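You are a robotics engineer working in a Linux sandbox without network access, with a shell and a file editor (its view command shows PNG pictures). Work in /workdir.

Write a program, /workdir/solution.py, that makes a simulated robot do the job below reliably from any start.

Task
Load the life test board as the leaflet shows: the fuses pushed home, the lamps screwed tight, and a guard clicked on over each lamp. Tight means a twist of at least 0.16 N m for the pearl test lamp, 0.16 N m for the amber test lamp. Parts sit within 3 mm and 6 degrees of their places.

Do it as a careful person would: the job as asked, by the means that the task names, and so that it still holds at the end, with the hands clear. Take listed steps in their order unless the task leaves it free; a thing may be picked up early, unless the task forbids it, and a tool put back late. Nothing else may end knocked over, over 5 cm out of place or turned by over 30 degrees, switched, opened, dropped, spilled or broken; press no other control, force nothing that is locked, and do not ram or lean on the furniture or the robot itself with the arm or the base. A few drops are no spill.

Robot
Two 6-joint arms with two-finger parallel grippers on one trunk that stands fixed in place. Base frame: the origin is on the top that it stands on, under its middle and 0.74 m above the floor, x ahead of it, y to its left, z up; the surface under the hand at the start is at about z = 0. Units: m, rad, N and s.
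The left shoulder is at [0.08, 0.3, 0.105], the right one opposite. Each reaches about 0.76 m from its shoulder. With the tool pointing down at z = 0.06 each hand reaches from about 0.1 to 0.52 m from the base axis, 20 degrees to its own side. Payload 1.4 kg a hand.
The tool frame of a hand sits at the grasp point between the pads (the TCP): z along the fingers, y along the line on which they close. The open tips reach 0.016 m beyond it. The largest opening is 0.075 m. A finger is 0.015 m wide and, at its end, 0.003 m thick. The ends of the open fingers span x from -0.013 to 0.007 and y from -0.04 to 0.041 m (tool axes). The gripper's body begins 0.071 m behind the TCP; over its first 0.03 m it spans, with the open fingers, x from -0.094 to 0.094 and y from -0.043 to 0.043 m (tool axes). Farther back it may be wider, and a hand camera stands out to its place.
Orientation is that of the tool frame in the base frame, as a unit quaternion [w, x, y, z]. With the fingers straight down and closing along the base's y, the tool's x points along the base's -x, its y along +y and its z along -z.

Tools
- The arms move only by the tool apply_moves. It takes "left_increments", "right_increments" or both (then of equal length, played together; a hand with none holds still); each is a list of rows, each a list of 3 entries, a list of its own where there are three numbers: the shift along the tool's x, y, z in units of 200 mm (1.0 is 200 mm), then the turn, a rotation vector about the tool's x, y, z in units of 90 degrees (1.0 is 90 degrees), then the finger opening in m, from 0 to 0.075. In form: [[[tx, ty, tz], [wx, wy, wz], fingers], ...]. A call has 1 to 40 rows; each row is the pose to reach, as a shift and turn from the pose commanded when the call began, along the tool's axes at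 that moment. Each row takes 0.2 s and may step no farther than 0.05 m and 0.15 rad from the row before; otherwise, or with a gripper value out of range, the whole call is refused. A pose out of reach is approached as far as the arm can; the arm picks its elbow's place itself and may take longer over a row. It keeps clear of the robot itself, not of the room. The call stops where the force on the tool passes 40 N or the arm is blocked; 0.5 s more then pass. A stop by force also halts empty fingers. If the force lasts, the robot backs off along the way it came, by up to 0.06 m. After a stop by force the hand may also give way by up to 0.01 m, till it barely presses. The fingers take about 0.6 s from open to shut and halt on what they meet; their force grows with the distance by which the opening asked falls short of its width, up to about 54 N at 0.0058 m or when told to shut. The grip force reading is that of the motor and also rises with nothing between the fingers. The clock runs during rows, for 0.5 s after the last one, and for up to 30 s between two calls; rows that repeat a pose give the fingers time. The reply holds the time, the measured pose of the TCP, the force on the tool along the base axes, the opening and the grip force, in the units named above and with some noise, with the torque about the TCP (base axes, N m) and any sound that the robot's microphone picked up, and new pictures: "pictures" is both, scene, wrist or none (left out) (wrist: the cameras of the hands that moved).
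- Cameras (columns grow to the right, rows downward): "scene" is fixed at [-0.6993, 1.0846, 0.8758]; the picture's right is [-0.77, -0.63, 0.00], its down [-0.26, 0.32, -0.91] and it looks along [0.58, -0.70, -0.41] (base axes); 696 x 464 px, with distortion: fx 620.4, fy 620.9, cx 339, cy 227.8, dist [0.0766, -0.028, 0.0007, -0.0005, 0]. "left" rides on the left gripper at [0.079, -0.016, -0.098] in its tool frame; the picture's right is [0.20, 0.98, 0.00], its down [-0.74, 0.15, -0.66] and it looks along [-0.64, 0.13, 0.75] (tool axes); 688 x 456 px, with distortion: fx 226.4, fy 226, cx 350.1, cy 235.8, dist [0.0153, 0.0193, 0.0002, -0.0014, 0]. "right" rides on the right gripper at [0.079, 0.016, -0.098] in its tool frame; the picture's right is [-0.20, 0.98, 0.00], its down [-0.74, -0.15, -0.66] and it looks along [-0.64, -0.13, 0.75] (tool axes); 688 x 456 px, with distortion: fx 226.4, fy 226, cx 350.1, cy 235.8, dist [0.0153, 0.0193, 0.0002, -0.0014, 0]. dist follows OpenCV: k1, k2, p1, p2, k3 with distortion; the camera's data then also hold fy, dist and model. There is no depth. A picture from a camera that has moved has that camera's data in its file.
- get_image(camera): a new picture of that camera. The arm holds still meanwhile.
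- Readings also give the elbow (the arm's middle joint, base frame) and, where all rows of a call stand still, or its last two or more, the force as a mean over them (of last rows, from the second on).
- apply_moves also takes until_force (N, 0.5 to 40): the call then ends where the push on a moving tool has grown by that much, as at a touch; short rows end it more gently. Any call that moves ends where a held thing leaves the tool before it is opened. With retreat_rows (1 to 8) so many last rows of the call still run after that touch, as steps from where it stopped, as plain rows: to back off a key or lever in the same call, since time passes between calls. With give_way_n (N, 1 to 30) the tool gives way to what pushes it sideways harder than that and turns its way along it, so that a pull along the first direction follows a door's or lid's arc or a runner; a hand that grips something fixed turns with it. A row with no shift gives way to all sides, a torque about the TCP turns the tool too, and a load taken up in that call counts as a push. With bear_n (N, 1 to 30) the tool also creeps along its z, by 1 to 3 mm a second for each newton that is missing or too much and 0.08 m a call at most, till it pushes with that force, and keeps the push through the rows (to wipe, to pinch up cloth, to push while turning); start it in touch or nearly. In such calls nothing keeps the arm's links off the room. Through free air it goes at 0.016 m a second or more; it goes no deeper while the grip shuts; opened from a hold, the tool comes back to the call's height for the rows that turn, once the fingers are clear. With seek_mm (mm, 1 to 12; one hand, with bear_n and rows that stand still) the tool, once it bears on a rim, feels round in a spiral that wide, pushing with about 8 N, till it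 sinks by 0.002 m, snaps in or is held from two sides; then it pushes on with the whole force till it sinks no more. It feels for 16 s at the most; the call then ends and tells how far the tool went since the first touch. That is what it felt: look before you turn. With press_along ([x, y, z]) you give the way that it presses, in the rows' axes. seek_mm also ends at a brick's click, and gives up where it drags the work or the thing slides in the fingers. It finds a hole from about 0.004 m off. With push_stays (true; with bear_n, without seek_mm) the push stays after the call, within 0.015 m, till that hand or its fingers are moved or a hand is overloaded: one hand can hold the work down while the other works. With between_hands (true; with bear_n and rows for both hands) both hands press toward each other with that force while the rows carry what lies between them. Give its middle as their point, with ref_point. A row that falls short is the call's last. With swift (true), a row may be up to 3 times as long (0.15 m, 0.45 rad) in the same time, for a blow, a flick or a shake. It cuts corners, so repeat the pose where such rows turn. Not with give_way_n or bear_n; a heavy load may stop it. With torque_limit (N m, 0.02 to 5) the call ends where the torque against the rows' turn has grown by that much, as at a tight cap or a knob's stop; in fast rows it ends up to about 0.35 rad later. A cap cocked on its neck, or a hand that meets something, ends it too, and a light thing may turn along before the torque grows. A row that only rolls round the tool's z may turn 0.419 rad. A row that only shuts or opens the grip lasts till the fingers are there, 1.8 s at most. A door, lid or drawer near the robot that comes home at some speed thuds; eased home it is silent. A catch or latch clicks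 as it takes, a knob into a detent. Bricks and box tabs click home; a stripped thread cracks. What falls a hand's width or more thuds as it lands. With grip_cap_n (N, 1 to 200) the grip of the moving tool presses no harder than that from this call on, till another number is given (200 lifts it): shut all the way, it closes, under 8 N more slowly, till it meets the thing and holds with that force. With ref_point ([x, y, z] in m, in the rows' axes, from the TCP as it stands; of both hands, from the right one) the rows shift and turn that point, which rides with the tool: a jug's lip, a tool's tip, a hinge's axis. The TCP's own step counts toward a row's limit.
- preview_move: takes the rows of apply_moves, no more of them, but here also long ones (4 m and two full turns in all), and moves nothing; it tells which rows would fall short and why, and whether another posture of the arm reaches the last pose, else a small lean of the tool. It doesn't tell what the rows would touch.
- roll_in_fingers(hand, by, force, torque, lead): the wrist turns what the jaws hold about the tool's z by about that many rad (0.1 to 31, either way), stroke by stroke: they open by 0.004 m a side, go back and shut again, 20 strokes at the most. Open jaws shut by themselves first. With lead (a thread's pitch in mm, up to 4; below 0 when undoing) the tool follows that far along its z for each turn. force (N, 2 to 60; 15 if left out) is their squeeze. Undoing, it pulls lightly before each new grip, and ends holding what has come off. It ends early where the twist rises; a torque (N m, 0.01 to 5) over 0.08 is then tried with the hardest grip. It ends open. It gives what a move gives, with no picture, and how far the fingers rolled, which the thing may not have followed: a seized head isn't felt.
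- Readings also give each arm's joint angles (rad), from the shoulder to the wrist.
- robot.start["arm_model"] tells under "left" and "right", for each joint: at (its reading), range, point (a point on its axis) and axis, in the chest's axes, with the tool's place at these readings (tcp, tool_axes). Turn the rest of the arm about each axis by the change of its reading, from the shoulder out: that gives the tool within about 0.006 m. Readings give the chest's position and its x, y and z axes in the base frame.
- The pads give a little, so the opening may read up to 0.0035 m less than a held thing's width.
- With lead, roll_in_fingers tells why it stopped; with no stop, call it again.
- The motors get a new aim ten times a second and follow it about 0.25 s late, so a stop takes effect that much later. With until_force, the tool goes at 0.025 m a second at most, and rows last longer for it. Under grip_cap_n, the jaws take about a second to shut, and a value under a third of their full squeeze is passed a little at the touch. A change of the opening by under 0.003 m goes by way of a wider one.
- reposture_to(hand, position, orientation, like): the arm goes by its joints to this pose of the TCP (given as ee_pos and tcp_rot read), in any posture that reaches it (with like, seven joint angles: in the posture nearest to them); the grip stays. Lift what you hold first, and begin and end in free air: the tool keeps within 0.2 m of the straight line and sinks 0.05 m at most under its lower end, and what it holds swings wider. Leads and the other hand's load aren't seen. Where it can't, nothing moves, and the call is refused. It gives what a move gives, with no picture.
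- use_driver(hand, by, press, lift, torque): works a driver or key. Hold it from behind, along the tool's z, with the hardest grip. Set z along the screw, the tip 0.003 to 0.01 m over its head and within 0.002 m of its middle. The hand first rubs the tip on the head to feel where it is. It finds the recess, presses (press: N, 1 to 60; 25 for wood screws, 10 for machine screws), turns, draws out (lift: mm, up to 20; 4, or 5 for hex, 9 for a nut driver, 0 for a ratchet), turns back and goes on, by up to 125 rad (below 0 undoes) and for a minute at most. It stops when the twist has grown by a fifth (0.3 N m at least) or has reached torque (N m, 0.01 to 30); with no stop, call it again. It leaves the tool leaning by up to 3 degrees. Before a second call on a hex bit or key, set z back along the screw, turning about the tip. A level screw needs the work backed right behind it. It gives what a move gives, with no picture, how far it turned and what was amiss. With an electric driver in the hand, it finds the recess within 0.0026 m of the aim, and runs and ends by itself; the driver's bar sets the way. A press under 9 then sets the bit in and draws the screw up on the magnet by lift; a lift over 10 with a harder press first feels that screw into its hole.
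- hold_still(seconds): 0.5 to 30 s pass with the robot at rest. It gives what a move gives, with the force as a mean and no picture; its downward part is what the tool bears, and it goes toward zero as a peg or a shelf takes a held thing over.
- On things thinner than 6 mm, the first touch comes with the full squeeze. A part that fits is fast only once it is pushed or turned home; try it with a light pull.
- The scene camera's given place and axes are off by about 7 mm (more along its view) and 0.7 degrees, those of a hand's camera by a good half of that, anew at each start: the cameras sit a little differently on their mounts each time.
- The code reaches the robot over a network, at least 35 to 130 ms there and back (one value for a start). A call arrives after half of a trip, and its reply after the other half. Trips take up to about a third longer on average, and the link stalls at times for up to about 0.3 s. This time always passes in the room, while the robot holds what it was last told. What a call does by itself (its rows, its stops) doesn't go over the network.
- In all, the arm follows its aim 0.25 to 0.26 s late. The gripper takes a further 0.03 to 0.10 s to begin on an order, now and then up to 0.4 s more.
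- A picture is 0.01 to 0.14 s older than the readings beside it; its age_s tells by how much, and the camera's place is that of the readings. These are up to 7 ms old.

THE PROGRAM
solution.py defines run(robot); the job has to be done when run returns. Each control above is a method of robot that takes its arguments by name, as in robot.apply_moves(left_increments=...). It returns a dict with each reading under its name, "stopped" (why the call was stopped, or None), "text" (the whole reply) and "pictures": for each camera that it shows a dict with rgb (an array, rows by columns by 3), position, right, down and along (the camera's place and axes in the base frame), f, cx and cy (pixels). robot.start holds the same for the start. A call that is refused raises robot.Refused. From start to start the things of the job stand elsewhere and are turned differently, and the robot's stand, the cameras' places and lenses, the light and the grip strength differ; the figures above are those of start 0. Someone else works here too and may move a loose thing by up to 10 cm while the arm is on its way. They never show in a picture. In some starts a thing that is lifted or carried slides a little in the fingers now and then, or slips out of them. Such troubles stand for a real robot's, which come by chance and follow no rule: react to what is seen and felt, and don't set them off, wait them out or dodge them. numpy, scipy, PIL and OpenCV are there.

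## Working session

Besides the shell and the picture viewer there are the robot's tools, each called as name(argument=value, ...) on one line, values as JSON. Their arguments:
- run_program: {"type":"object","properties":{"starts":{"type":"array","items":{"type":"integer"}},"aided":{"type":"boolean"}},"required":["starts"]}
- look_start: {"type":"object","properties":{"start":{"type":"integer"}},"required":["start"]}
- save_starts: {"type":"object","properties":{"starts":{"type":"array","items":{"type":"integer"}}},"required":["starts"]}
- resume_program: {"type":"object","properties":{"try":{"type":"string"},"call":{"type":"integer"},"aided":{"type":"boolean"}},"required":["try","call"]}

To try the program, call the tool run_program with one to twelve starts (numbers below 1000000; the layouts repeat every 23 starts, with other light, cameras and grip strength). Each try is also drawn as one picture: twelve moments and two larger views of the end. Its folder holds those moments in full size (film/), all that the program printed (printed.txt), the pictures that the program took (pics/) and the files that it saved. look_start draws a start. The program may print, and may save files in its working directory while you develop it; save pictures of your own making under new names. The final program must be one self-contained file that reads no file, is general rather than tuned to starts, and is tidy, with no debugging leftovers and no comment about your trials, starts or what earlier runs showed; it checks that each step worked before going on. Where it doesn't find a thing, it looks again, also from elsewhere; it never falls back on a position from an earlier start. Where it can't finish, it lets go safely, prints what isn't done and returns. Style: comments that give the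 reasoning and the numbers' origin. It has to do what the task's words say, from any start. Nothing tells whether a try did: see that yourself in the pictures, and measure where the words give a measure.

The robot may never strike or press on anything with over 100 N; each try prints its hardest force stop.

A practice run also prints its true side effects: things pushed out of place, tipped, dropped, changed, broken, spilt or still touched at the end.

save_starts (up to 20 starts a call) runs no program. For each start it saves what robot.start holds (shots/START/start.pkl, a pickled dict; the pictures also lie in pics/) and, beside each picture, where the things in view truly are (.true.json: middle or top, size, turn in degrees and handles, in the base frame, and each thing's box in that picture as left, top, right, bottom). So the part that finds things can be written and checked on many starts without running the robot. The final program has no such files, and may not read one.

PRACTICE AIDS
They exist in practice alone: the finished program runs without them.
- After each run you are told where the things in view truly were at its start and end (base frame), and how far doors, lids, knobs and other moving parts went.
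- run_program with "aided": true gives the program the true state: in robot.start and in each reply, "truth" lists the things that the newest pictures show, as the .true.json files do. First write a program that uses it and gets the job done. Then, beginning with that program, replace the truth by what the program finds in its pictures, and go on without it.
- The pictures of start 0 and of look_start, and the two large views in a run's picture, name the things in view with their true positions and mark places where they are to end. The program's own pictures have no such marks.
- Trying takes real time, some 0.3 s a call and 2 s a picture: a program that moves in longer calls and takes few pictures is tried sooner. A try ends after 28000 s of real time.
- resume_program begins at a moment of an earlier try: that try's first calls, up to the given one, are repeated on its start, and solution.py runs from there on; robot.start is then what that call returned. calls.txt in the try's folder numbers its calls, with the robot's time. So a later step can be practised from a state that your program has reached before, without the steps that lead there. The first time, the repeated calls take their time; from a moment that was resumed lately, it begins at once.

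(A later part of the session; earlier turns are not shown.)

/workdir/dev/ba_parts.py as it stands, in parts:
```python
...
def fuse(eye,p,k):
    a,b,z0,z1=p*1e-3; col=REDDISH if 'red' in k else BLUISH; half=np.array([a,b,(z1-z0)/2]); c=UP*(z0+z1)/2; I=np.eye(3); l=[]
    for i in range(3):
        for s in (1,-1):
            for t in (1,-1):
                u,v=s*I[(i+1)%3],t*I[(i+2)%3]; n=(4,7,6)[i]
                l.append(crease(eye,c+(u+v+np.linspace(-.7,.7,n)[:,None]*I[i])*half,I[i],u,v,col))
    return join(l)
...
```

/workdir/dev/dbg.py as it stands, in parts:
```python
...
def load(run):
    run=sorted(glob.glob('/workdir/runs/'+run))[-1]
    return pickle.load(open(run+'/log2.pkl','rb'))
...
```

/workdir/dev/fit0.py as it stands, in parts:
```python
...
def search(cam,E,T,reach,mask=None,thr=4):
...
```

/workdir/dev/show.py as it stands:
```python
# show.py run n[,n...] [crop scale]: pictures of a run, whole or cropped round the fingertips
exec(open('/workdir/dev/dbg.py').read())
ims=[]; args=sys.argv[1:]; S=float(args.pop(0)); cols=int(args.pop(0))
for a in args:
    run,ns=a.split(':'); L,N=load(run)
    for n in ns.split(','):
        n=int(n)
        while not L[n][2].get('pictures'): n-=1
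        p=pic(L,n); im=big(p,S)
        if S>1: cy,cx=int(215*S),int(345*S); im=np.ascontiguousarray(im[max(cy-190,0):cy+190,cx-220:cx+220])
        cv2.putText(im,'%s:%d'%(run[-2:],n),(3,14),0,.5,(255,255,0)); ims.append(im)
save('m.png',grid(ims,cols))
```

```bash
cd /workdir && sed -n 34,182p runs/018_start17/trace.txt | cut -c1-210
```

```text
[26 45s] PLAN 1 left red fuse [185.9  -9.6] yaw -90 tilt 0 to 0 [258.8 163.9]  cost 13.5
[28 63s]    <preview_move> {'every row is in reach': ''}
[30 69s]    board left (264, 0.97) [-3.8 -1.9 -0.8] [ 0.2 -0.2 -0.2]
[30 69s]    locate red fuse 28 0.82 [ 0.7 -0.5  0. ] [ 0.1 -0.1  1.2] TRUE [0.184, -0.01, 0.023] err [ 0.4 -0.7  0.3] tilt 0/0.1 yaw 5/5.6
[32 73s]    board left (162, 0.92) [-0.1 -1.   0.1] [-0.2 -0.1 -0.1]
[32 73s]    locate red fuse 24 0.71 [0.3 0.5 0.1] [ 0.  -0.2  3.1] TRUE [0.184, -0.01, 0.023] err [ 0.7 -0.2  0.4] tilt 0/0.2 yaw 5/8.8
[32 73s]       settle [-2.8  2.  -2. ] [ 0.3 -0.3 -3.3] [ -0.3  18.3  10.4 -10.8  -5.2 -10.2]
[33 74s]       settle [ 1.3  1.7 -1.7] [-0.3 -0.5  0.1] [  2.6 -24.1   6.8 -12.5  -3.9 -11.4]
[34 76s]       settle [ 0.3  0.8 -1.6] [-0.5 -0.2  0. ] [  2.6 -26.2   5.3 -12.8  14.5  -7.3]
[35 77s]       settle [ 0.5  0.8 -1.2] [-0.6 -0.1  0. ] [  0.3 -27.3   3.5  -8.1  11.1  -5.6]
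[36 79s]       settle [ 0.4  0.8 -0. ] [-0.8 -0.2  0. ] [  0.5 -24.6   0.2  -4.   14.   -3. ]
[39 82s]    gripped 0.0133 [-0.4  1.   0.3] [ 0. -2.  3.]
[40 84s]    lifted -0.8817588996661105 -0.22165660796297573 0.0133 [-0.1 -1.1 -2.1]
[41 84s]    <preview_move> {'every row is in reach': ''}
[43 88s]    board left (105, 1.0) [-0.6 -0.8  0.1] [-0.1 -0.1 -0.2]
[43 88s]    hold red fuse 21 1.0 [-0.  -0.2 -0. ] [ 0.2 -0.  -0.1] TRUE [0.263, 0.16, 0.069] err [0.5 0.1 0. ] tilt 1/0.2 yaw 0/-0.3
[45 90s]    board left (100, 0.98) [1.  0.2 0.1] [ 0.  -0.3  0. ]
[45 90s]    hold red fuse 20 0.95 [-0.1 -0.1  0.3] [ 0.4  0.1 -0. ] TRUE [0.263, 0.16, 0.058] err [ 0.4 -0.4 -0.6] tilt 1/0.3 yaw 0/-0.0
[45 90s]       settle [-0.7 -0.4  0.4] [ 0.   0.3 -0. ] [  8.5  14.2  16.7 -14.3   4.9  -5.4]
[46 92s]       settle [-0.4 -0.2  0.5] [ 0.   0.3 -0.3] [ 7.3  8.7  9.9 -8.6  2.9 13.1]
[47 94s]    lowered [-0.3 -1.2  5.7] [-0.  -0.1  0.1] [-0.8 -0.8  5.7]
[48 96s]    <apply_moves> {'heard': 'snap'}
[48 96s]    pressed -0.5862316892968101 [-1.5 -0.2  5.4] 1
[52 100s]    board left (182, 0.99) [ 0.8 -0.1 -0.1] [ 0.1 -0.2  0. ]
[52 100s]    locate red fuse 33 0.97 [ 0.3 -0.7 -0.9] [ 0.1 -0.2  1.3] TRUE [0.264, 0.16, 0.042] err [ 0.4 -0.7 -0.9] tilt 1/0.2 yaw 0/1.3
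[52 100s] PLAN 2 left blue fuse [179.9  37.9] yaw -90 tilt 0 to 1 [262.2  84. ]  cost 9.2
[53 100s]    <preview_move> {'every row is in reach': ''}
[55 103s]    board left (249, 0.98) [ 0.2  0.1 -0.3] [-0. -0.  0.]
[55 103s]    locate blue fuse 29 0.85 [0.9 0.2 0.1] [ 0.   0.  -0.6] TRUE [0.181, 0.038, 0.023] err [-0.3 -0.2  0.7] tilt 0/0.0 yaw 4/5.0
[57 107s]    board left (180, 0.93) [0.2 0.1 0. ] [ 0.  0. -0.]
[57 107s]    locate blue fuse 24 0.71 [ 0.8  0.4 -0.5] [ 0.  -0.2  4.5] TRUE [0.181, 0.038, 0.023] err [0.5 0.2 0.2] tilt 0/0.2 yaw 4/9.5
[57 107s]       settle [-2.8  0.3  0.4] [-0.2  0.  -4.3] [-1.3 19.5 10.8 -9.3  8.6 -3.9]
[58 108s]       settle [-1.3  0.2  0.5] [ 0.2 -1.5 -0.3] [ -2.1  11.    7.2 -12.8 -10.8  -6.2]
[59 110s]       settle [-0.   0.9  0.9] [ 0.4 -1.9 -0.3] [ -1.3   7.2   4.8 -14.1  -5.9  16.3]
[60 111s]       settle [-0.6  0.5 -0.4] [ 0.5 -1.8  0.3] [ -1.9  12.7   4.5 -16.8  -5.4  -6.8]
[63 114s]    gripped 0.0133 [-0.6  0.4  0.4] [-2.  1. -7.]
[64 116s]    lifted -0.9633715858613198 -0.10391304710296104 0.0133 [-1.2 -1.1 -2.1]
[65 116s]    <preview_move> {'every row is in reach': ''}
[67 120s]    board left (191, 0.93) [-1.5 -0.7 -0.1] [-0.   0.1 -0.3]
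[67 120s]    hold blue fuse 19 0.9 [ 0.1  0.  -0.2] [0.  0.  0.3] TRUE [0.243, 0.083, 0.07] err [ 0.9 -0.1 -0.4] tilt 5/4.4 yaw -2/-2.0
[69 122s]    board left (191, 0.95) [-0.6 -0.7 -0.1] [-0.1 -0.  -0.1]
[69 122s]    hold blue fuse 20 0.95 [ 0.  -0.  -0.1] [0.1 0.  0.3] TRUE [0.242, 0.084, 0.065] err [ 0.3  0.2 -0.9] tilt 6/4.8 yaw -2/-1.6
[69 122s]       settle [-23.3   3.6   7.2] [ 1.   4.6 -1.6] [ 20.5  21.   24.8 -92.4 -55.5 -23.1]
[70 124s]       settle [-23.1   3.9   7. ] [ 1.   4.6 -1.4] [ 27.4  32.6  14.3 -76.4 -59.  -12.2]
[71 125s]       settle [-22.8   3.9   6.8] [ 0.9  4.7 -1.4] [ 28.3  34.8   8.4 -79.5 -64.5  -8.9]
[72 126s]       settle [-22.4   4.1   6.8] [ 0.8  4.8 -1.2] [ 28.6  37.3   5.5 -82.7 -68.5  -5.3]
[73 128s]       settle [-22.1   4.2   6.8] [ 0.8  4.8 -1.2] [ 30.5  40.    4.2 -85.6 -71.4  -3.9]
[74 129s]       settle [-21.7   4.3   6.7] [ 0.6  4.9 -1.1] [ 29.8  43.6   2.2 -87.  -77.8  -4.6]
[75 130s] MISHAP the left hand does not get to its place
[77 131s]    <preview_move> {'every row is in reach': ''}
[79 133s]    board left (189, 0.95) [-0.5  0.  -0.6] [ 0.1  0.  -0.2]
[79 133s]    hold blue fuse 20 0.95 [ 0.1  0.1 -0.1] [ 0.3 -0.1 -0. ] TRUE [0.243, 0.085, 0.066] err [ 0.2 -0.1 -1.1] tilt 6/5.2 yaw -2/-0.8
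[81 136s]    board left (189, 0.96) [0.1 0.1 0.3] [-0.  -0.1 -0. ]
[81 136s]    hold blue fuse 21 1.0 [ 0.1  0.  -0.2] [0.3 0.  0.1] TRUE [0.243, 0.085, 0.065] err [ 0.   0.1 -1.1] tilt 6/5.2 yaw -2/-1.0
[81 136s]       settle [-22.8   4.4   7. ] [ 0.7  5.1 -0.9] [ 17.6  22.9  22.8 -91.7 -67.1 -17.8]
[82 137s]       settle [-22.9   4.5   6.8] [ 0.6  5.3 -1. ] [ 16.7  30.7  14.4 -79.1 -70.7 -12.2]
[83 139s]       settle [-22.7   4.5   6.6] [ 0.6  5.3 -1. ] [ 19.7  34.1   7.6 -80.1 -72.9  -7.7]
[84 140s]       settle [-22.4   4.6   6.5] [ 0.8  5.3 -0.9] [ 23.1  33.2   7.5 -86.1 -74.1  -4.3]
[85 142s]       settle [-22.2   4.7   6.3] [ 0.8  5.3 -0.9] [ 25.   38.5   4.1 -85.8 -77.3  -3.3]
[86 143s]       settle [-22.2   4.8   6.1] [ 0.9  5.4 -1. ] [ 27.4  37.    6.2 -92.7 -80.6  -2.9]
[87 144s] MISHAP the left hand does not get to its place
[89 145s]    <preview_move> {'every row is in reach': ''}
[91 147s]    board left (187, 0.94) [-0.5 -0.2 -0.6] [ 0.1  0.1 -0.2]
[91 147s]    hold blue fuse 21 1.0 [ 0.  -0.  -0.1] [ 0.1 -0.2  0.2] TRUE [0.243, 0.085, 0.066] err [ 0.4 -0.3 -0.6] tilt 6/5.2 yaw -2/-1.0
[93 149s]    board left (186, 0.96) [-0.2  0.1  0.2] [-0. -0. -0.]
[93 149s]    hold blue fuse 21 1.0 [-0.1 -0.   0. ] [ 0.2 -0.1  0.2] TRUE [0.242, 0.085, 0.064] err [ 0.8  0.1 -0.9] tilt 6/5.2 yaw -1/-0.8
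[93 149s]       settle [-23.1   4.4   6.2] [ 0.7  5.2 -0.8] [ 14.3   9.7  21.4 -89.6 -66.4 -18.1]
[94 151s]       settle [-23.    4.6   5.8] [ 0.7  5.2 -0.8] [ 17.1  29.2  10.8 -76.3 -70.2 -11.3]
[95 152s]       settle [-22.8   4.7   5.8] [ 0.7  5.2 -0.8] [ 19.4  30.2   6.4 -80.9 -73.1  -7.4]
[96 154s]       settle [-22.7   4.7   5.8] [ 0.7  5.1 -0.7] [ 22.3  33.    4.1 -84.  -75.8  -4.7]
[97 155s]       settle [-22.4   5.    5.7] [ 0.7  5.1 -0.7] [ 24.9  36.2   2.1 -86.5 -76.8  -3.1]
[98 157s]       settle [-22.    5.2   5.5] [ 0.7  5.1 -0.6] [ 26.6  38.6   0.9 -89.2 -79.9  -1.7]
[99 158s] MISHAP the left hand does not get to its place
[100 159s] DIVERT None [186.9  -9.6   5.4]
[101 159s]    <preview_move> {'every row is in reach': ''}
[103 162s]    board left (245, 0.96) [ 0.2 -0.1 -0.1] [ 0.  0. -0.]
[103 162s]    hold blue fuse 19 0.9 [ 0.   0.1 -0.1] [ 0.1 -0.   0. ] TRUE [0.185, -0.008, 0.055] err [-0.1  0.1 -0.1] tilt 1/0.2 yaw 9/9.1
[105 164s]    board left (221, 0.94) [0.4 0.6 0. ] [ 0.  -0.   0.1]
[105 164s]    hold blue fuse 20 0.95 [ 0.1 -0.  -0.1] [-0.1  0.2  0.3] TRUE [0.185, -0.01, 0.044] err [ 0.2  0.5 -0.7] tilt 1/0.5 yaw 9/8.8
[105 164s]       settle [ 0.5  0.9 -0.1] [ 0.5 -0.1  0. ] [ -6.9  15.   16.1 -14.    8.8  13.5]
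[106 166s]       settle [ 0.2  0.7 -0.2] [ 0.4 -0.   0.6] [ -4.9   9.8   8.3 -11.2   3.9 -14.1]
[107 167s]       settle [ 0.1  0.7 -0.1] [ 0.4 -0.2  1.2] [ -2.6   6.5   4.6 -12.1   5.   -6.9]
[108 169s]       settle [ 0.5 -0.5 -0.3] [ 0.1 -0.2  1.3] [ -3.8   2.8   4.1 -12.    0.6  -3.5]
[109 170s]       settle [ 0.5 -0.2 -0.4] [ 0.2 -0.2  1.4] [ -1.2   1.6  10.6  -7.6   2.1 -11.2]
[110 172s]       settle [ 0.3 -0.4 -0.4] [ 0.2 -0.2  1.8] [-1.3  0.4  7.1 -4.8  1.2 -7.5]
[111 174s]    lowered [-0.2 -0.6  0.6] [-0.   0.1 -0.3] [0.2 0.4 0.8]
[112 176s]    touched -5.3582594249768665 [ 0.8 -0.1  4.1]
[114 178s]    board left (218, 0.94) [-0.9 -1.4 -0.6] [-0.1  0.  -0.1]
[114 178s]    hold blue fuse 21 1.0 [ 0.1 -0.1 -0.3] [-0.2  0.3  0.4] TRUE [0.184, -0.011, 0.041] err [ 0.4  0.2 -0.2] tilt 1/0.6 yaw 9/8.7
[114 178s]       settle [-0.4 -0.4 -2.6] [ 0.6  0.2 -0. ] [  0.4 -23.6 -15.4   9.3  -5.3 -12.8]
[115 180s]       settle [-0.5  0.6 -2.2] [ 0.7  0.3 -0.6] [  1.1 -23.9 -10.   10.2  -2.5  11.1]
[116 181s]       settle [-0.4  0.7 -2. ] [ 0.8  0.3 -0.6] [  0.7 -27.9  -5.4   5.4  -1.5  12.7]
[117 183s]       settle [-0.2  0.5 -1.6] [ 0.6  0.4 -1.2] [ -0.2 -29.1  -3.9   4.2  -4.2   5.3]
[118 184s]       settle [ 0.5 -0.4  2.1] [-0.  -0.  -1.2] [  0.4 -19.7  -2.3   2.8  -0.1   3.8]
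[119 186s]       settle [-0.  -0.2  1.2] [ 0.2 -0.  -0.7] [  2.4  21.6  -2.8   2.7   0.9 -11.8]
[120 188s]    lowered [-0.7 -0.1  0.9] [-0.2  0.2  0.2] [-0.5  0.3  0.7]
[121 190s]    touched -5.48959778912821 [0.1 0.4 2.2]
[123 192s]    board left (219, 0.94) [-0.2 -0.4 -0.4] [-0.   0.1  0. ]
[123 192s]    hold blue fuse 20 0.95 [ 0.  -0.   0.1] [0.2 0.1 0.1] TRUE [0.185, -0.011, 0.042] err [ 0.   0.2 -0.9] tilt 1/0.7 yaw 9/8.8
[123 192s]       settle [-0.7  1.3 -2.3] [0.2 0.7 0.1] [  3.9 -20.6 -17.4   8.9 -10.1   7.4]
[124 194s]       settle [-0.4  0.8 -1.3] [ 0.   0.6 -0. ] [  1.9 -20.7 -10.2   4.2  -6.8  11.1]
[125 195s]       settle [-0.3 -0.   0.6] [-0.3  0.5 -0.1] [  2.2 -20.3  -5.7   3.4  -4.6  12.9]
[126 198s]    lowered [-0.8  2.2  0.1] [-0.2  0.2  0.1] [-0.4 -0.3 -0.1]
[127 200s]    touched -5.670859996593569 [-0.3  0.6  3.3]
[129 202s]    board left (213, 0.95) [ 0.5  0.2 -0.3] [-0.   0.   0.1]
[129 202s]    hold blue fuse 18 0.86 [ 0.  -0.  -0.2] [0.1 0.1 0.1] TRUE [0.184, -0.006, 0.041] err [ 0.2 -0.2 -0.3] tilt 1/0.6 yaw 9/9.0
[129 202s]       settle [ 0.   2.3 -2.7] [0.5 0.3 0.2] [ -9.5 -20.6 -19.   11.4 -12.2  12.3]
[130 204s]       settle [-0.   0.5 -0.6] [ 0.1 -0.   1.3] [ -4.1 -18.6  -9.9   6.5  -5.   -7.9]
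[131 207s]    lowered [-0.4  1.   1.6] [0. 0. 0.] [ 0.4  0.2 -0.2]
[132 209s]    touched -5.133127393303416 [-0.2 -0.3  0.4]
[134 211s]    board left (225, 0.94) [ 0.1 -0.5 -0. ] [-0. -0. -0.]
[134 211s]    hold blue fuse 20 0.95 [ 0.1 -0.  -0.4] [0.2 0.1 0. ] TRUE [0.186, -0.013, 0.043] err [-0.4  0.3  0.1] tilt 1/0.2 yaw 9/8.9
[134 211s]       settle [-0.7  1.3 -0.3] [0.2 0.2 0.1] [ -4.4  17.2 -17.5   9.9  -9.7 -11.3]
[135 213s]       settle [-0.4  1.3 -0.1] [ 0.2  0.2 -0.2] [ -2.4   9.9 -12.4   4.9  -5.9   8.4]
[136 214s]       settle [-0.1  0.8  0. ] [ 0.   0.2 -0.1] [ -3.6   6.5 -16.3   5.1  -4.3   5.8]
[137 216s]       settle [ 0.6 -1.4  1.6] [-0.4  0.   0.1] [ -2.4   3.6  -9.6   2.5  -3.  -11.1]
[138 217s]       settle [-0.2  0.1  1.5] [-0.1  0.1  0.2] [ 0.8 23.1 -8.1 10.6 -0.3 -9.7]
[139 220s]    lowered [ 0.8 -0.4  0.6] [-0.3 -0.2  0. ] [ 0.9 -0.4  1. ]
[140 221s]    touched -5.1355233713859425 [0.6 0.8 4.2]
[142 224s]    board left (219, 0.95) [-0.3 -0.3 -0.3] [ 0.  0. -0.]
[142 224s]    hold blue fuse 19 0.9 [ 0.  -0.1 -0.3] [-0.3  0.3  0.2] TRUE [0.184, -0.006, 0.041] err [-0.2  0.4  0.3] tilt 1/0.7 yaw 8/8.4
[142 224s]       settle [ 0.6  1.1 -2.1] [ 0.6 -0.3 -0.4] [ -0.6 -19.2 -17.   11.4   9.5   6.8]
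[143 225s]       settle [-0.1  0.6 -1.6] [ 0.5 -0.2  0.5] [ -0.1 -25.   -8.4   5.9   4.3 -12.2]
[144 227s]       settle [-0.1  0.5 -1.1] [ 0.5 -0.3  0.4] [  1.7 -24.2  -5.5   4.1   3.6  -8.4]
[145 228s]       settle [ 0.1  0.5 -0.9] [ 0.5 -0.3  0.6] [ -0.2 -27.4  -2.5   1.6   2.2  -3.4]
[146 230s]       settle [ 0.3 -0.9  2.2] [-0.2 -0.7  0.9] [  1.  -18.4  -2.7   4.2   2.4  -5.9]
[147 231s]       settle [ 0.3 -0.8  1.7] [-0.1 -0.6  0.9] [-0.5 23.4 -1.6  2.7  0.4 -4.6]
[148 233s]    lowered [-0.3 -0.2  2.2] [-0.5 -0.2  0. ] [-0.6 -0.7  0.9]
[149 235s]    touched -4.920061534606498 [-0.1  0.6 -0.5]
[153 239s]    board left (247, 0.96) [ 0.2 -0.1 -0.1] [-0.  -0.   0.1]
[153 239s]    locate blue fuse 7 0.21 [ 2.3  8.4 -0.2] [ 0.   0.1 -6.6] TRUE [0.189, -0.004, 0.015] err [-1.7  2.1  8.2] tilt 37/0.1 yaw -1/2.2
[153 239s] MISHAP the blue fuse does not show where it was set
[165 258s]    board left (407, 0.96) [0.7 0.6 0.4] [ 0.1 -0.1  0.1]
[165 258s]    board left (339, 0.96) [-0.1  0.2  0. ] [-0.1  0.  -0. ]
[165 258s]    board left (0, 0.0) [0. 0. 0.] [0. 0. 0.]
[165 258s]    board left (94, 0.96) [-0.4 -0.1  0.4] [-0.2  0.  -0. ]
[165 258s]    board left (9, 1.0) [0. 0. 0.] [0. 0. 0.]
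[176 278s]    board right (412, 0.97) [ 0.3  0.2 -0. ] [-0.1 -0.1  0. ]
[176 278s]    board right (369, 0.94) [ 0.2 -0.2 -0. ] [ 0.1  0.1 -0.1]
[176 278s]    board right (0, 0.0) [0. 0. 0.] [0. 0. 0.]
[176 278s]    board right (63, 0.97) [-0.3  0.1 -0.2] [0. 0. 0.]
[176 278s]    board right (0, 0.0) [0. 0. 0.] [0. 0. 0.]
[176 278s]    NEW blue fuse [217.8 -87.8] 3.83
[176 278s]    NEW red fuse [217.4 -39.1] 3.91
[176 278s]    NEW blue fuse [187.    1.3] 0.55
[176 278s]    GONE red fuse [192.9 -57.7] 4.5 False
[176 278s]    GONE blue fuse [ 200.1 -115. ] 4.19 False
[176 278s] PLAN 2 left blue fuse [187.    1.3] yaw 0 tilt 0 to 1 [262.2  84. ]  cost 10.6
[178 289s]    <preview_move> {'every row is in reach': ''}
```

```bash
cd /workdir && python3 dev/show.py 1 2 018_start17:55,67,103,153 && ls runs/018_start17/ runs/018_start17/film && python3 - <<'E'
exec(open('/workdir/dev/dbg.py').read())
L,N=load('018_start17')
last={}
for n,l in enumerate(L[:200]):
    for t in l[2].get('truth') or []:
        k=t['name']
        if 'strip' in k or 'leaflet' in k or 'crate' in k:
            v=(tuple(t['centre']),t['yaw'],t.get('tilt'))
            if last.get(k)!=v: print(n,k,v,t.get('size')); last[k]=v
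E
```

```text
runs/018_start17/:
calls.txt
film
film.png
log2.pkl
pics
printed.txt
solution.py
trace.txt

runs/018_start17/film:
00_0s.png
01_45s.png
02_94s.png
03_149s.png
04_209s.png
05_295s.png
06_410s.png
07_567s.png
08_752s.png
09_939s.png
10_1119s.png
11_1254s.png
4 leaflet ((0.557, 0.104, 0.133), -92.0, 0) [0.42, 0.193, 0.265]
12 fuse holding strip ((0.188, -0.058, 0.009), -85.0, 0) [0.24, 0.03, 0.017]
38 fuse holding strip ((0.188, -0.058, 0.009), -86.0, 0) [0.24, 0.03, 0.017]
64 fuse holding strip ((0.189, -0.059, 0.017), -86.0, 4) [0.24, 0.03, 0.017]
66 fuse holding strip ((0.226, -0.009, 0.037), -99.0, 11) [0.24, 0.03, 0.017]
68 fuse holding strip ((0.227, -0.009, 0.037), -98.0, 7) [0.24, 0.03, 0.017]
72 fuse holding strip ((0.227, -0.009, 0.038), -98.0, 7) [0.24, 0.03, 0.017]
74 fuse holding strip ((0.227, -0.009, 0.038), -99.0, 7) [0.24, 0.03, 0.017]
75 fuse holding strip ((0.228, -0.009, 0.037), -97.0, 7) [0.24, 0.03, 0.017]
78 fuse holding strip ((0.227, -0.009, 0.037), -98.0, 9) [0.24, 0.03, 0.017]
80 fuse holding strip ((0.227, -0.008, 0.037), -98.0, 8) [0.24, 0.03, 0.017]
87 fuse holding strip ((0.227, -0.009, 0.037), -98.0, 8) [0.24, 0.03, 0.017]
88 fuse holding strip ((0.228, -0.009, 0.037), -98.0, 8) [0.24, 0.03, 0.017]
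90 fuse holding strip ((0.227, -0.009, 0.038), -99.0, 10) [0.24, 0.03, 0.017]
92 fuse holding strip ((0.227, -0.008, 0.037), -98.0, 8) [0.24, 0.03, 0.017]
95 fuse holding strip ((0.227, -0.008, 0.038), -98.0, 8) [0.24, 0.03, 0.017]
99 fuse holding strip ((0.228, -0.008, 0.038), -98.0, 8) [0.24, 0.03, 0.017]
102 fuse holding strip ((0.213, -0.041, 0.009), -91.0, 0) [0.24, 0.03, 0.017]
```

View /workdir/tmp/m.png

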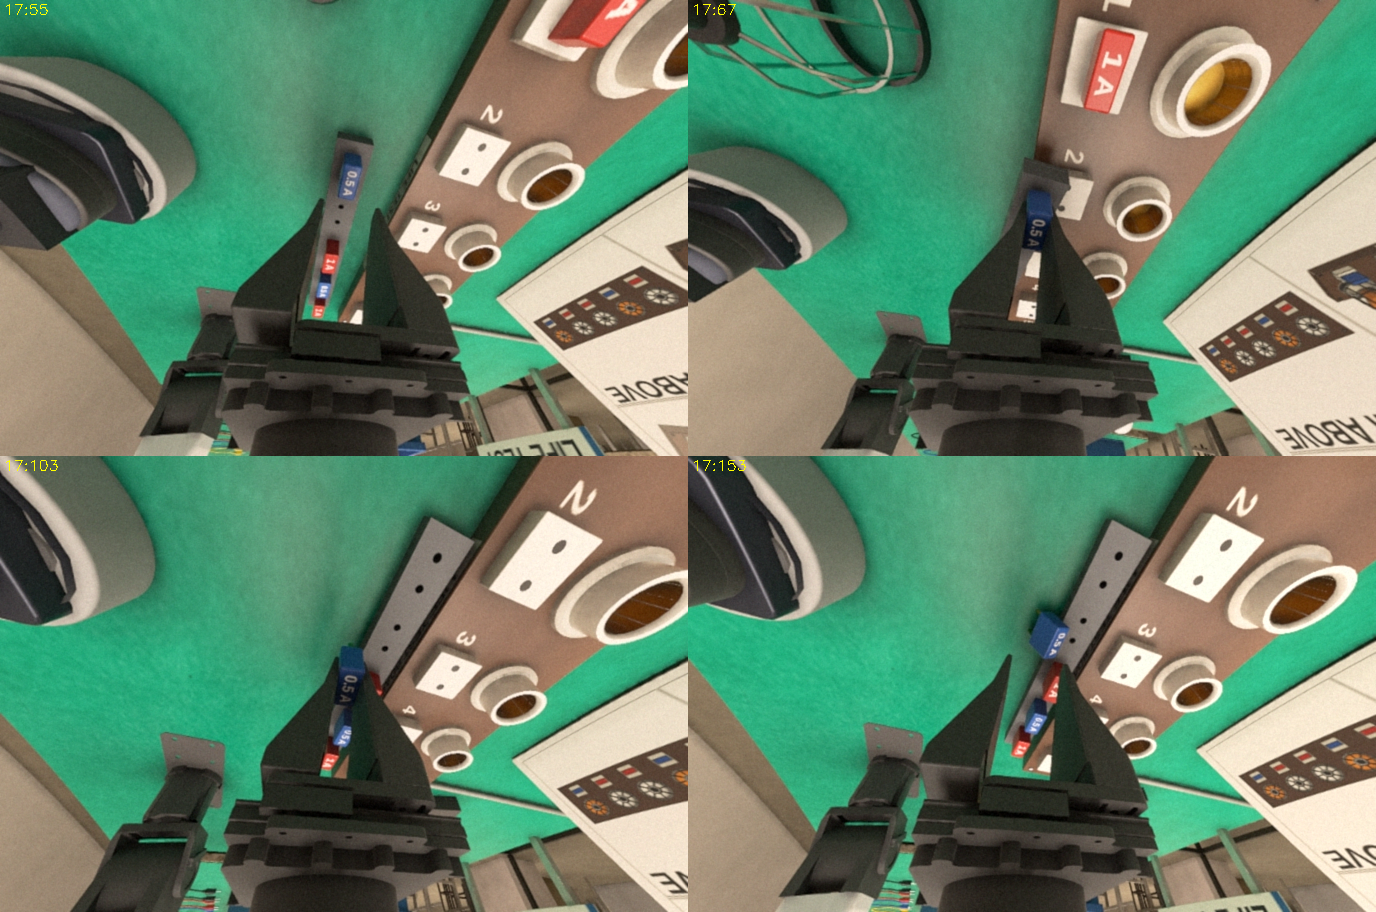

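View /workdir/runs/018_start17/film.png

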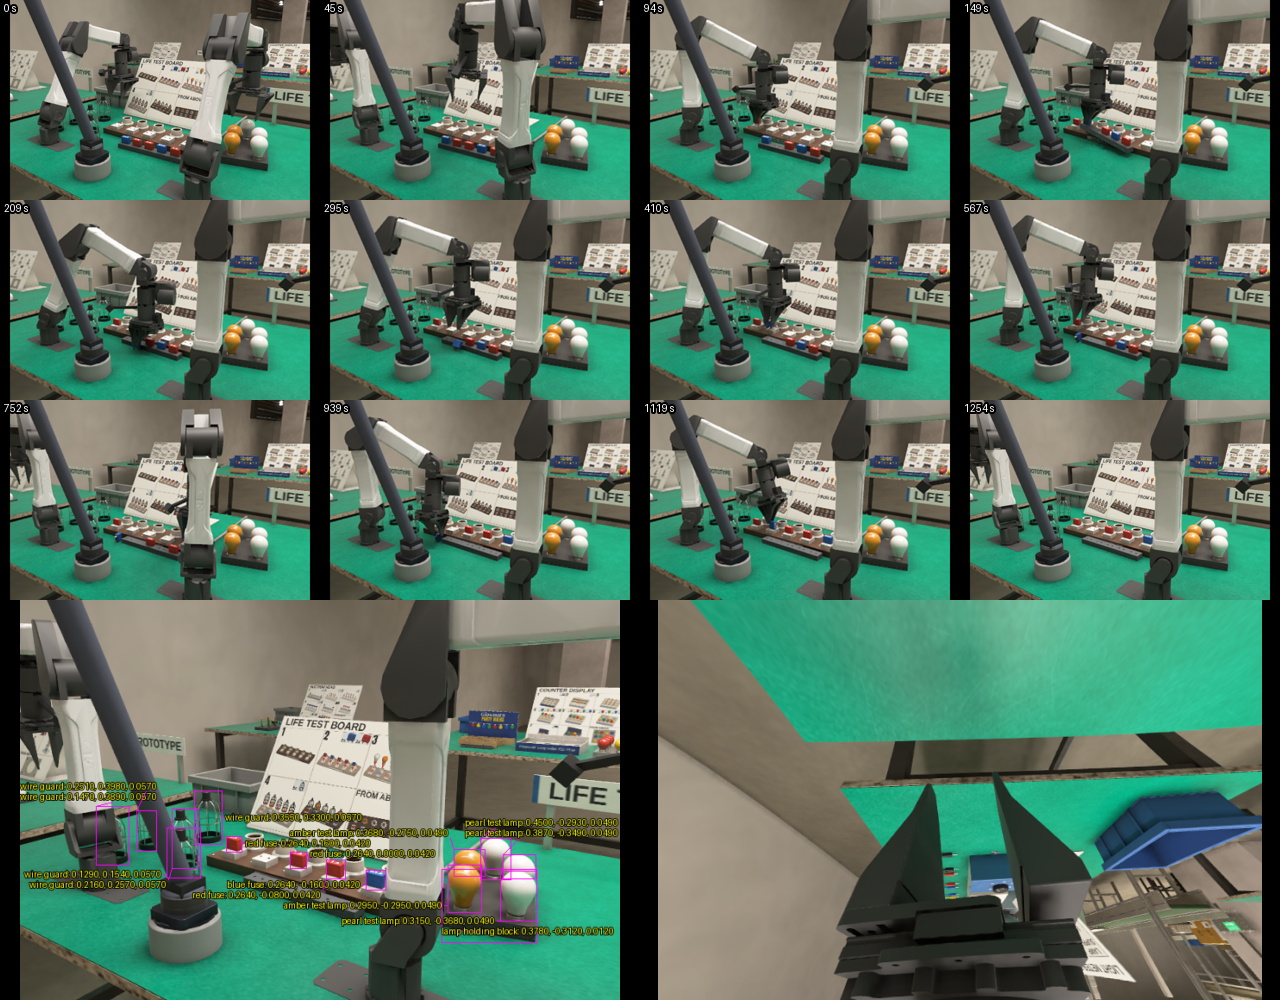

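```bash
cd /workdir && cat > tmp/yaw.py <<'E'
import re,glob,sys,numpy as np
rows=[]
for f in sorted(glob.glob('/workdir/runs/%s/trace.txt'%sys.argv[1])):
    plan=None
    for l in open(f):
        if 'PLAN' in l:
            m=re.search(r'(left|right) (\w+) fuse.*yaw (-?\d+) tilt (-?\d+)',l); plan=m and [f.split('/')[-2],l.split()[0],m[1],m[2],int(m[3]),int(m[4])]
        elif plan and 'locate' in l and 'TRUE' in l:
            m=re.search(r'fuse (\d+) ([\d.]+).*err \[(.*)\] tilt (\d+)/\S+ yaw (-?\d+)/(\S+)',l); plan.append((round(float(m[6])-int(m[5]),1),float(m[2]),[float(x) for x in m[3].split()]))
        elif plan and 'gripped' in l: rows.append(plan); plan=None
for y in (0,90,180):
    r=[p for p in rows if abs(p[4])==y and len(p)==8]
    if r:
        a=np.array([[p[6][0],p[7][0]] for p in r]); print(y,len(r),'rms',np.sqrt((a**2).mean(0)).round(2),'max',np.abs(a).max(0))
        e=np.array([[p[6][2],p[7][2]] for p in r]); print('  pos rms',np.sqrt((e**2).mean(0)).round(2))
for p in rows:
    if len(p)==8 and max(abs(p[6][0]),abs(p[7][0]))>1.8: print(p)
E
python3 tmp/yaw.py '01[68]_*'; python3 - <<'E'
exec(open('/workdir/dev/dbg.py').read())
for d in sorted(glob.glob('/workdir/runs/018_*')):
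    L,N=load(d.split('/')[-1]); last={}; out=[]
    for n,l in enumerate(L):
        for t in l[2].get('truth') or []:
            k=t['name']
            if 'strip' in k or 'leaflet' in k or 'crate' in k or 'block' in k:
                v=(tuple(t['centre']),t['yaw'],t.get('tilt'))
                if k in last and last[k]!=v: out.append('%d %s %s %d t%d'%(n,k[:4],((np.array(v[0])-last[k][0])*1e3).round().astype(int).tolist(),v[1]-last[k][1],v[2]))
                last[k]=v
    print(d[-7:],out[:8])
E
```

```text
0 53 rms [0.44 0.7 ] max [0.9 1.5]
  pos rms [[0.91 0.4  1.99]
 [0.79 0.47 1.42]]
90 67 rms [22.25 22.64] max [182.  184.4]
  pos rms [[0.59 0.44 0.98]
 [1.07 0.7  0.93]]
['016_start13', '[26', 'left', 'red', -90, 0, (1.3, 1.0, [-0.3, 0.2, 0.5]), (4.4, 0.74, [0.3, 0.4, 0.7])]
['016_start13', '[74', 'left', 'red', -90, 0, (1.9, 0.94, [0.1, 0.2, 0.1]), (4.6, 0.74, [0.6, 0.1, 0.1])]
['016_start14', '[26', 'left', 'red', -90, 0, (0.9, 0.97, [0.2, -0.7, 0.4]), (2.5, 0.76, [1.1, -0.5, -0.4])]
['016_start14', '[124', 'left', 'red', -90, 0, (0.4, 0.82, [0.1, -0.4, 0.4]), (2.6, 0.68, [0.7, -0.2, -0.0])]
['016_start16', '[75', 'left', 'red', -90, 0, (1.1, 1.0, [0.8, -0.1, -0.0]), (3.1, 0.71, [1.7, -0.5, -0.4])]
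['016_start16', '[125', 'left', 'red', -90, 0, (2.1, 0.88, [0.5, -0.3, -0.2]), (3.3, 0.62, [1.2, -0.4, -0.7])]
['016_start17', '[26', 'left', 'red', -90, 0, (1.2, 0.91, [0.2, -0.5, 0.5]), (2.5, 0.68, [0.5, -0.0, 0.3])]
['016_start4', '[93', 'left', 'red', -90, 0, (0.7, 1.0, [0.7, 0.5, 0.4]), (2.3, 0.74, [1.1, 0.2, -0.2])]
['016_start7', '[126', 'left', 'red', -90, 0, (0.8, 0.82, [0.4, -0.9, 0.0]), (4.8, 0.68, [1.2, -1.8, -0.2])]
['018_start11', '[50', 'left', 'blue', -90, 0, (0.5, 1.0, [0.0, 0.2, 0.1]), (2.2, 0.74, [0.3, -0.1, -0.1])]
['018_start11', '[96', 'left', 'red', -90, 0, (0.4, 1.0, [0.3, -0.4, -0.1]), (4.0, 0.74, [0.9, -0.8, -0.3])]
['018_start13', '[26', 'left', 'red', -90, 0, (1.6, 0.88, [-0.2, -0.0, 0.2]), (3.8, 0.74, [0.3, 0.0, -0.3])]
['018_start13', '[72', 'left', 'red', -90, 0, (1.1, 0.94, [0.5, 0.3, 0.0]), (5.0, 0.62, [1.2, -0.0, 0.0])]
['018_start16', '[48', 'left', 'red', -90, 0, (1.2, 1.0, [0.7, -0.3, 0.2]), (3.6, 0.74, [1.7, -0.6, -1.1])]
['018_start17', '[26', 'left', 'red', -90, 0, (0.6, 0.82, [0.4, -0.7, 0.3]), (3.8, 0.71, [0.7, -0.2, 0.4])]
['018_start17', '[52', 'left', 'blue', -90, 0, (1.0, 0.85, [-0.3, -0.2, 0.7]), (5.5, 0.71, [0.5, 0.2, 0.2])]
['018_start17', '[604', 'left', 'blue', -90, 20, (182.0, 0.85, [-3.3, -1.9, 7.2]), (184.4, 0.65, [-6.7, -4.0, 6.7])]
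['018_start4', '[26', 'left', 'red', -90, 0, (1.3, 1.0, [-0.4, -0.5, 0.6]), (2.0, 0.68, [-0.1, -0.7, -0.1])]
['018_start4', '[97', 'left', 'red', -90, 0, (0.7, 1.0, [0.5, -0.2, 0.4]), (2.2, 0.71, [0.9, -0.2, 0.2])]
['018_start6', '[26', 'left', 'red', -90, 0, (-0.1, 1.0, [0.5, 0.3, 0.4]), (1.9, 0.82, [0.8, -0.2, -0.3])]
['018_start6', '[130', 'left', 'red', -90, 0, (1.4, 1.0, [-0.3, 0.2, 0.5]), (4.5, 0.71, [0.5, -0.1, 0.2])]
['018_start7', '[26', 'left', 'red', -90, 0, (0.9, 1.0, [0.1, -0.4, -0.1]), (4.2, 0.74, [0.8, -0.3, 0.2])]
['018_start7', '[119', 'left', 'red', -90, 0, (1.1, 0.91, [0.6, -0.8, -0.3]), (5.2, 0.68, [1.3, -1.7, -0.2])]
_start0 []
start10 ['127 fuse [0, -1, 0] 0 t0']
start11 ['84 fuse [1, 0, 0] 0 t0', '105 fuse [1, 0, 0] 0 t0']
start13 ['127 fuse [0, 1, 0] 0 t0']
start15 []
start16 ['118 fuse [1, 0, 0] 0 t0']
start17 ['38 fuse [0, 0, 0] -1 t0', '64 fuse [1, -1, 8] 0 t4', '66 fuse [37, 50, 20] -13 t11', '68 fuse [1, 0, 0] 1 t7', '72 fuse [0, 0, 1] 0 t7', '74 fuse [0, 0, 0] -1 t7', '75 fuse [1, 0, -1] 2 t7', '78 fuse [-1, 0, 0] -1 t9']
_start2 ['40 fuse [0, -1, 0] 0 t0', '105 fuse [1, 0, 0] 0 t0']
_start3 ['129 fuse [1, 1, 0] 0 t0']
_start4 ['131 fuse [1, 0, 0] 1 t0']
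_start6 ['60 fuse [1, 0, 0] -1 t0', '110 fuse [0, 0, 0] 1 t0', '143 fuse [1, 0, 0] 0 t0']
_start7 ['58 fuse [1, 0, 0] 0 t0', '130 fuse [0, 0, 0] 0 t1', '132 fuse [0, 0, 8] 1 t4', '134 fuse [0, -2, -8] 0 t0']
```

```bash
cd /workdir && awk -F'[[ ]' '$2>=433 && $2<=486' runs/018_start6/trace.txt | cut -c1-200 | grep -v "settle\|board"; python3 dev/show.py 1 2 018_start6:461 018_start16:111
```

```text
[433 752s]    locate pearl lamp 34 0.85 [-0.2  0.  -0.3] [ 0.  0. -0.] TRUE [0.324, 0.15, 0.067] err [ 0.2 -0.2  1. ] tilt 0/0.0 yaw 254/-0.8
[433 752s] PLAN 4 right pearl lamp [ 212.4 -253. ] yaw -60 tilt 16 to 3 [335.6  78.8]  cost 3.5
[436 758s]    <preview_move> {'right hand would fall short': "row 5 (row 5: the arm would meet the robot's body; short by 0.005 m and 0.0 rad; another posture of the arm reaches the last pose)"}
[436 758s]    BARRED [ 0.3 -0.5  2.2  1.5  0.3  1.4]
[436 758s] PLAN 4 right pearl lamp [ 212.4 -253. ] yaw 90 tilt 16 to 3 [335.6  78.8]  cost 3.6
[437 758s]    <preview_move> {'every row is in reach': ''}
[439 764s]    locate pearl lamp 39 1.0 [-0.  -0.3  0.3] [-0.  -0.1 -0. ] TRUE [0.195, -0.261, 0.049] err [-0.3 -0.8  2.4] tilt 0/0.1 yaw 14/-0.8
[441 767s]    locate pearl lamp 31 0.84 [ 0.3 -0.  -0.3] [-0.1 -0.   0. ] TRUE [0.195, -0.261, 0.049] err [ 0.  -0.9  2.2] tilt 0/0.1 yaw 14/-0.8
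[446 774s]    gripped 0.0473 [-0.4  0.7  0.1] [ 1. -2. -1.]
[447 776s]    lifted 0.2808222410592941 0.6026457860217258 0.0473 [-1.6  1.1 -1.5]
[448 776s]    <preview_move> {'every row is in reach': ''}
[450 781s]    slid? 46 0.72 32.6 | 49 0.75 36.7
[450 781s]    hold pearl lamp 46 0.72 [0.2 0.4 0. ] [-0.7  0.3  0.1] TRUE [0.326, 0.069, 0.104] err [-0.7 -0.1  0.1] tilt 2/1.7 yaw -17/-30.1
[452 783s]    slid? 48 0.75 35.5 | 49 0.75 36.7
[452 783s]    hold pearl lamp 48 0.75 [ 0.4  0.4 -0.1] [-0.5  0.3  0.1] TRUE [0.322, 0.068, 0.094] err [-0.2 -0.4 -0.1] tilt 1/0.8 yaw -17/-30.2
[456 790s]    lowered [ 0.2 -0.2  0.4] [ 0.3 -0.4 -0.1] [3.  3.4 2. ]
[457 792s]    touched 0.26459412646075153 [1.9 1.9 0.9]
[461 796s]    locate pearl lamp 19 0.49 [ 0.8  1.3 -2.5] [ 0.  0. -0.] TRUE [0.324, 0.07, 0.076] err [ 0.8  1.3 -2.5] tilt 0/0.0 yaw -17/-0.0
[461 796s] MISHAP the pearl lamp does not show where it was set
[484 836s]    NEW guard [335.2 577.7] 2.98
[484 836s]    GONE guard [286.3 541.7] 3.35 True
```

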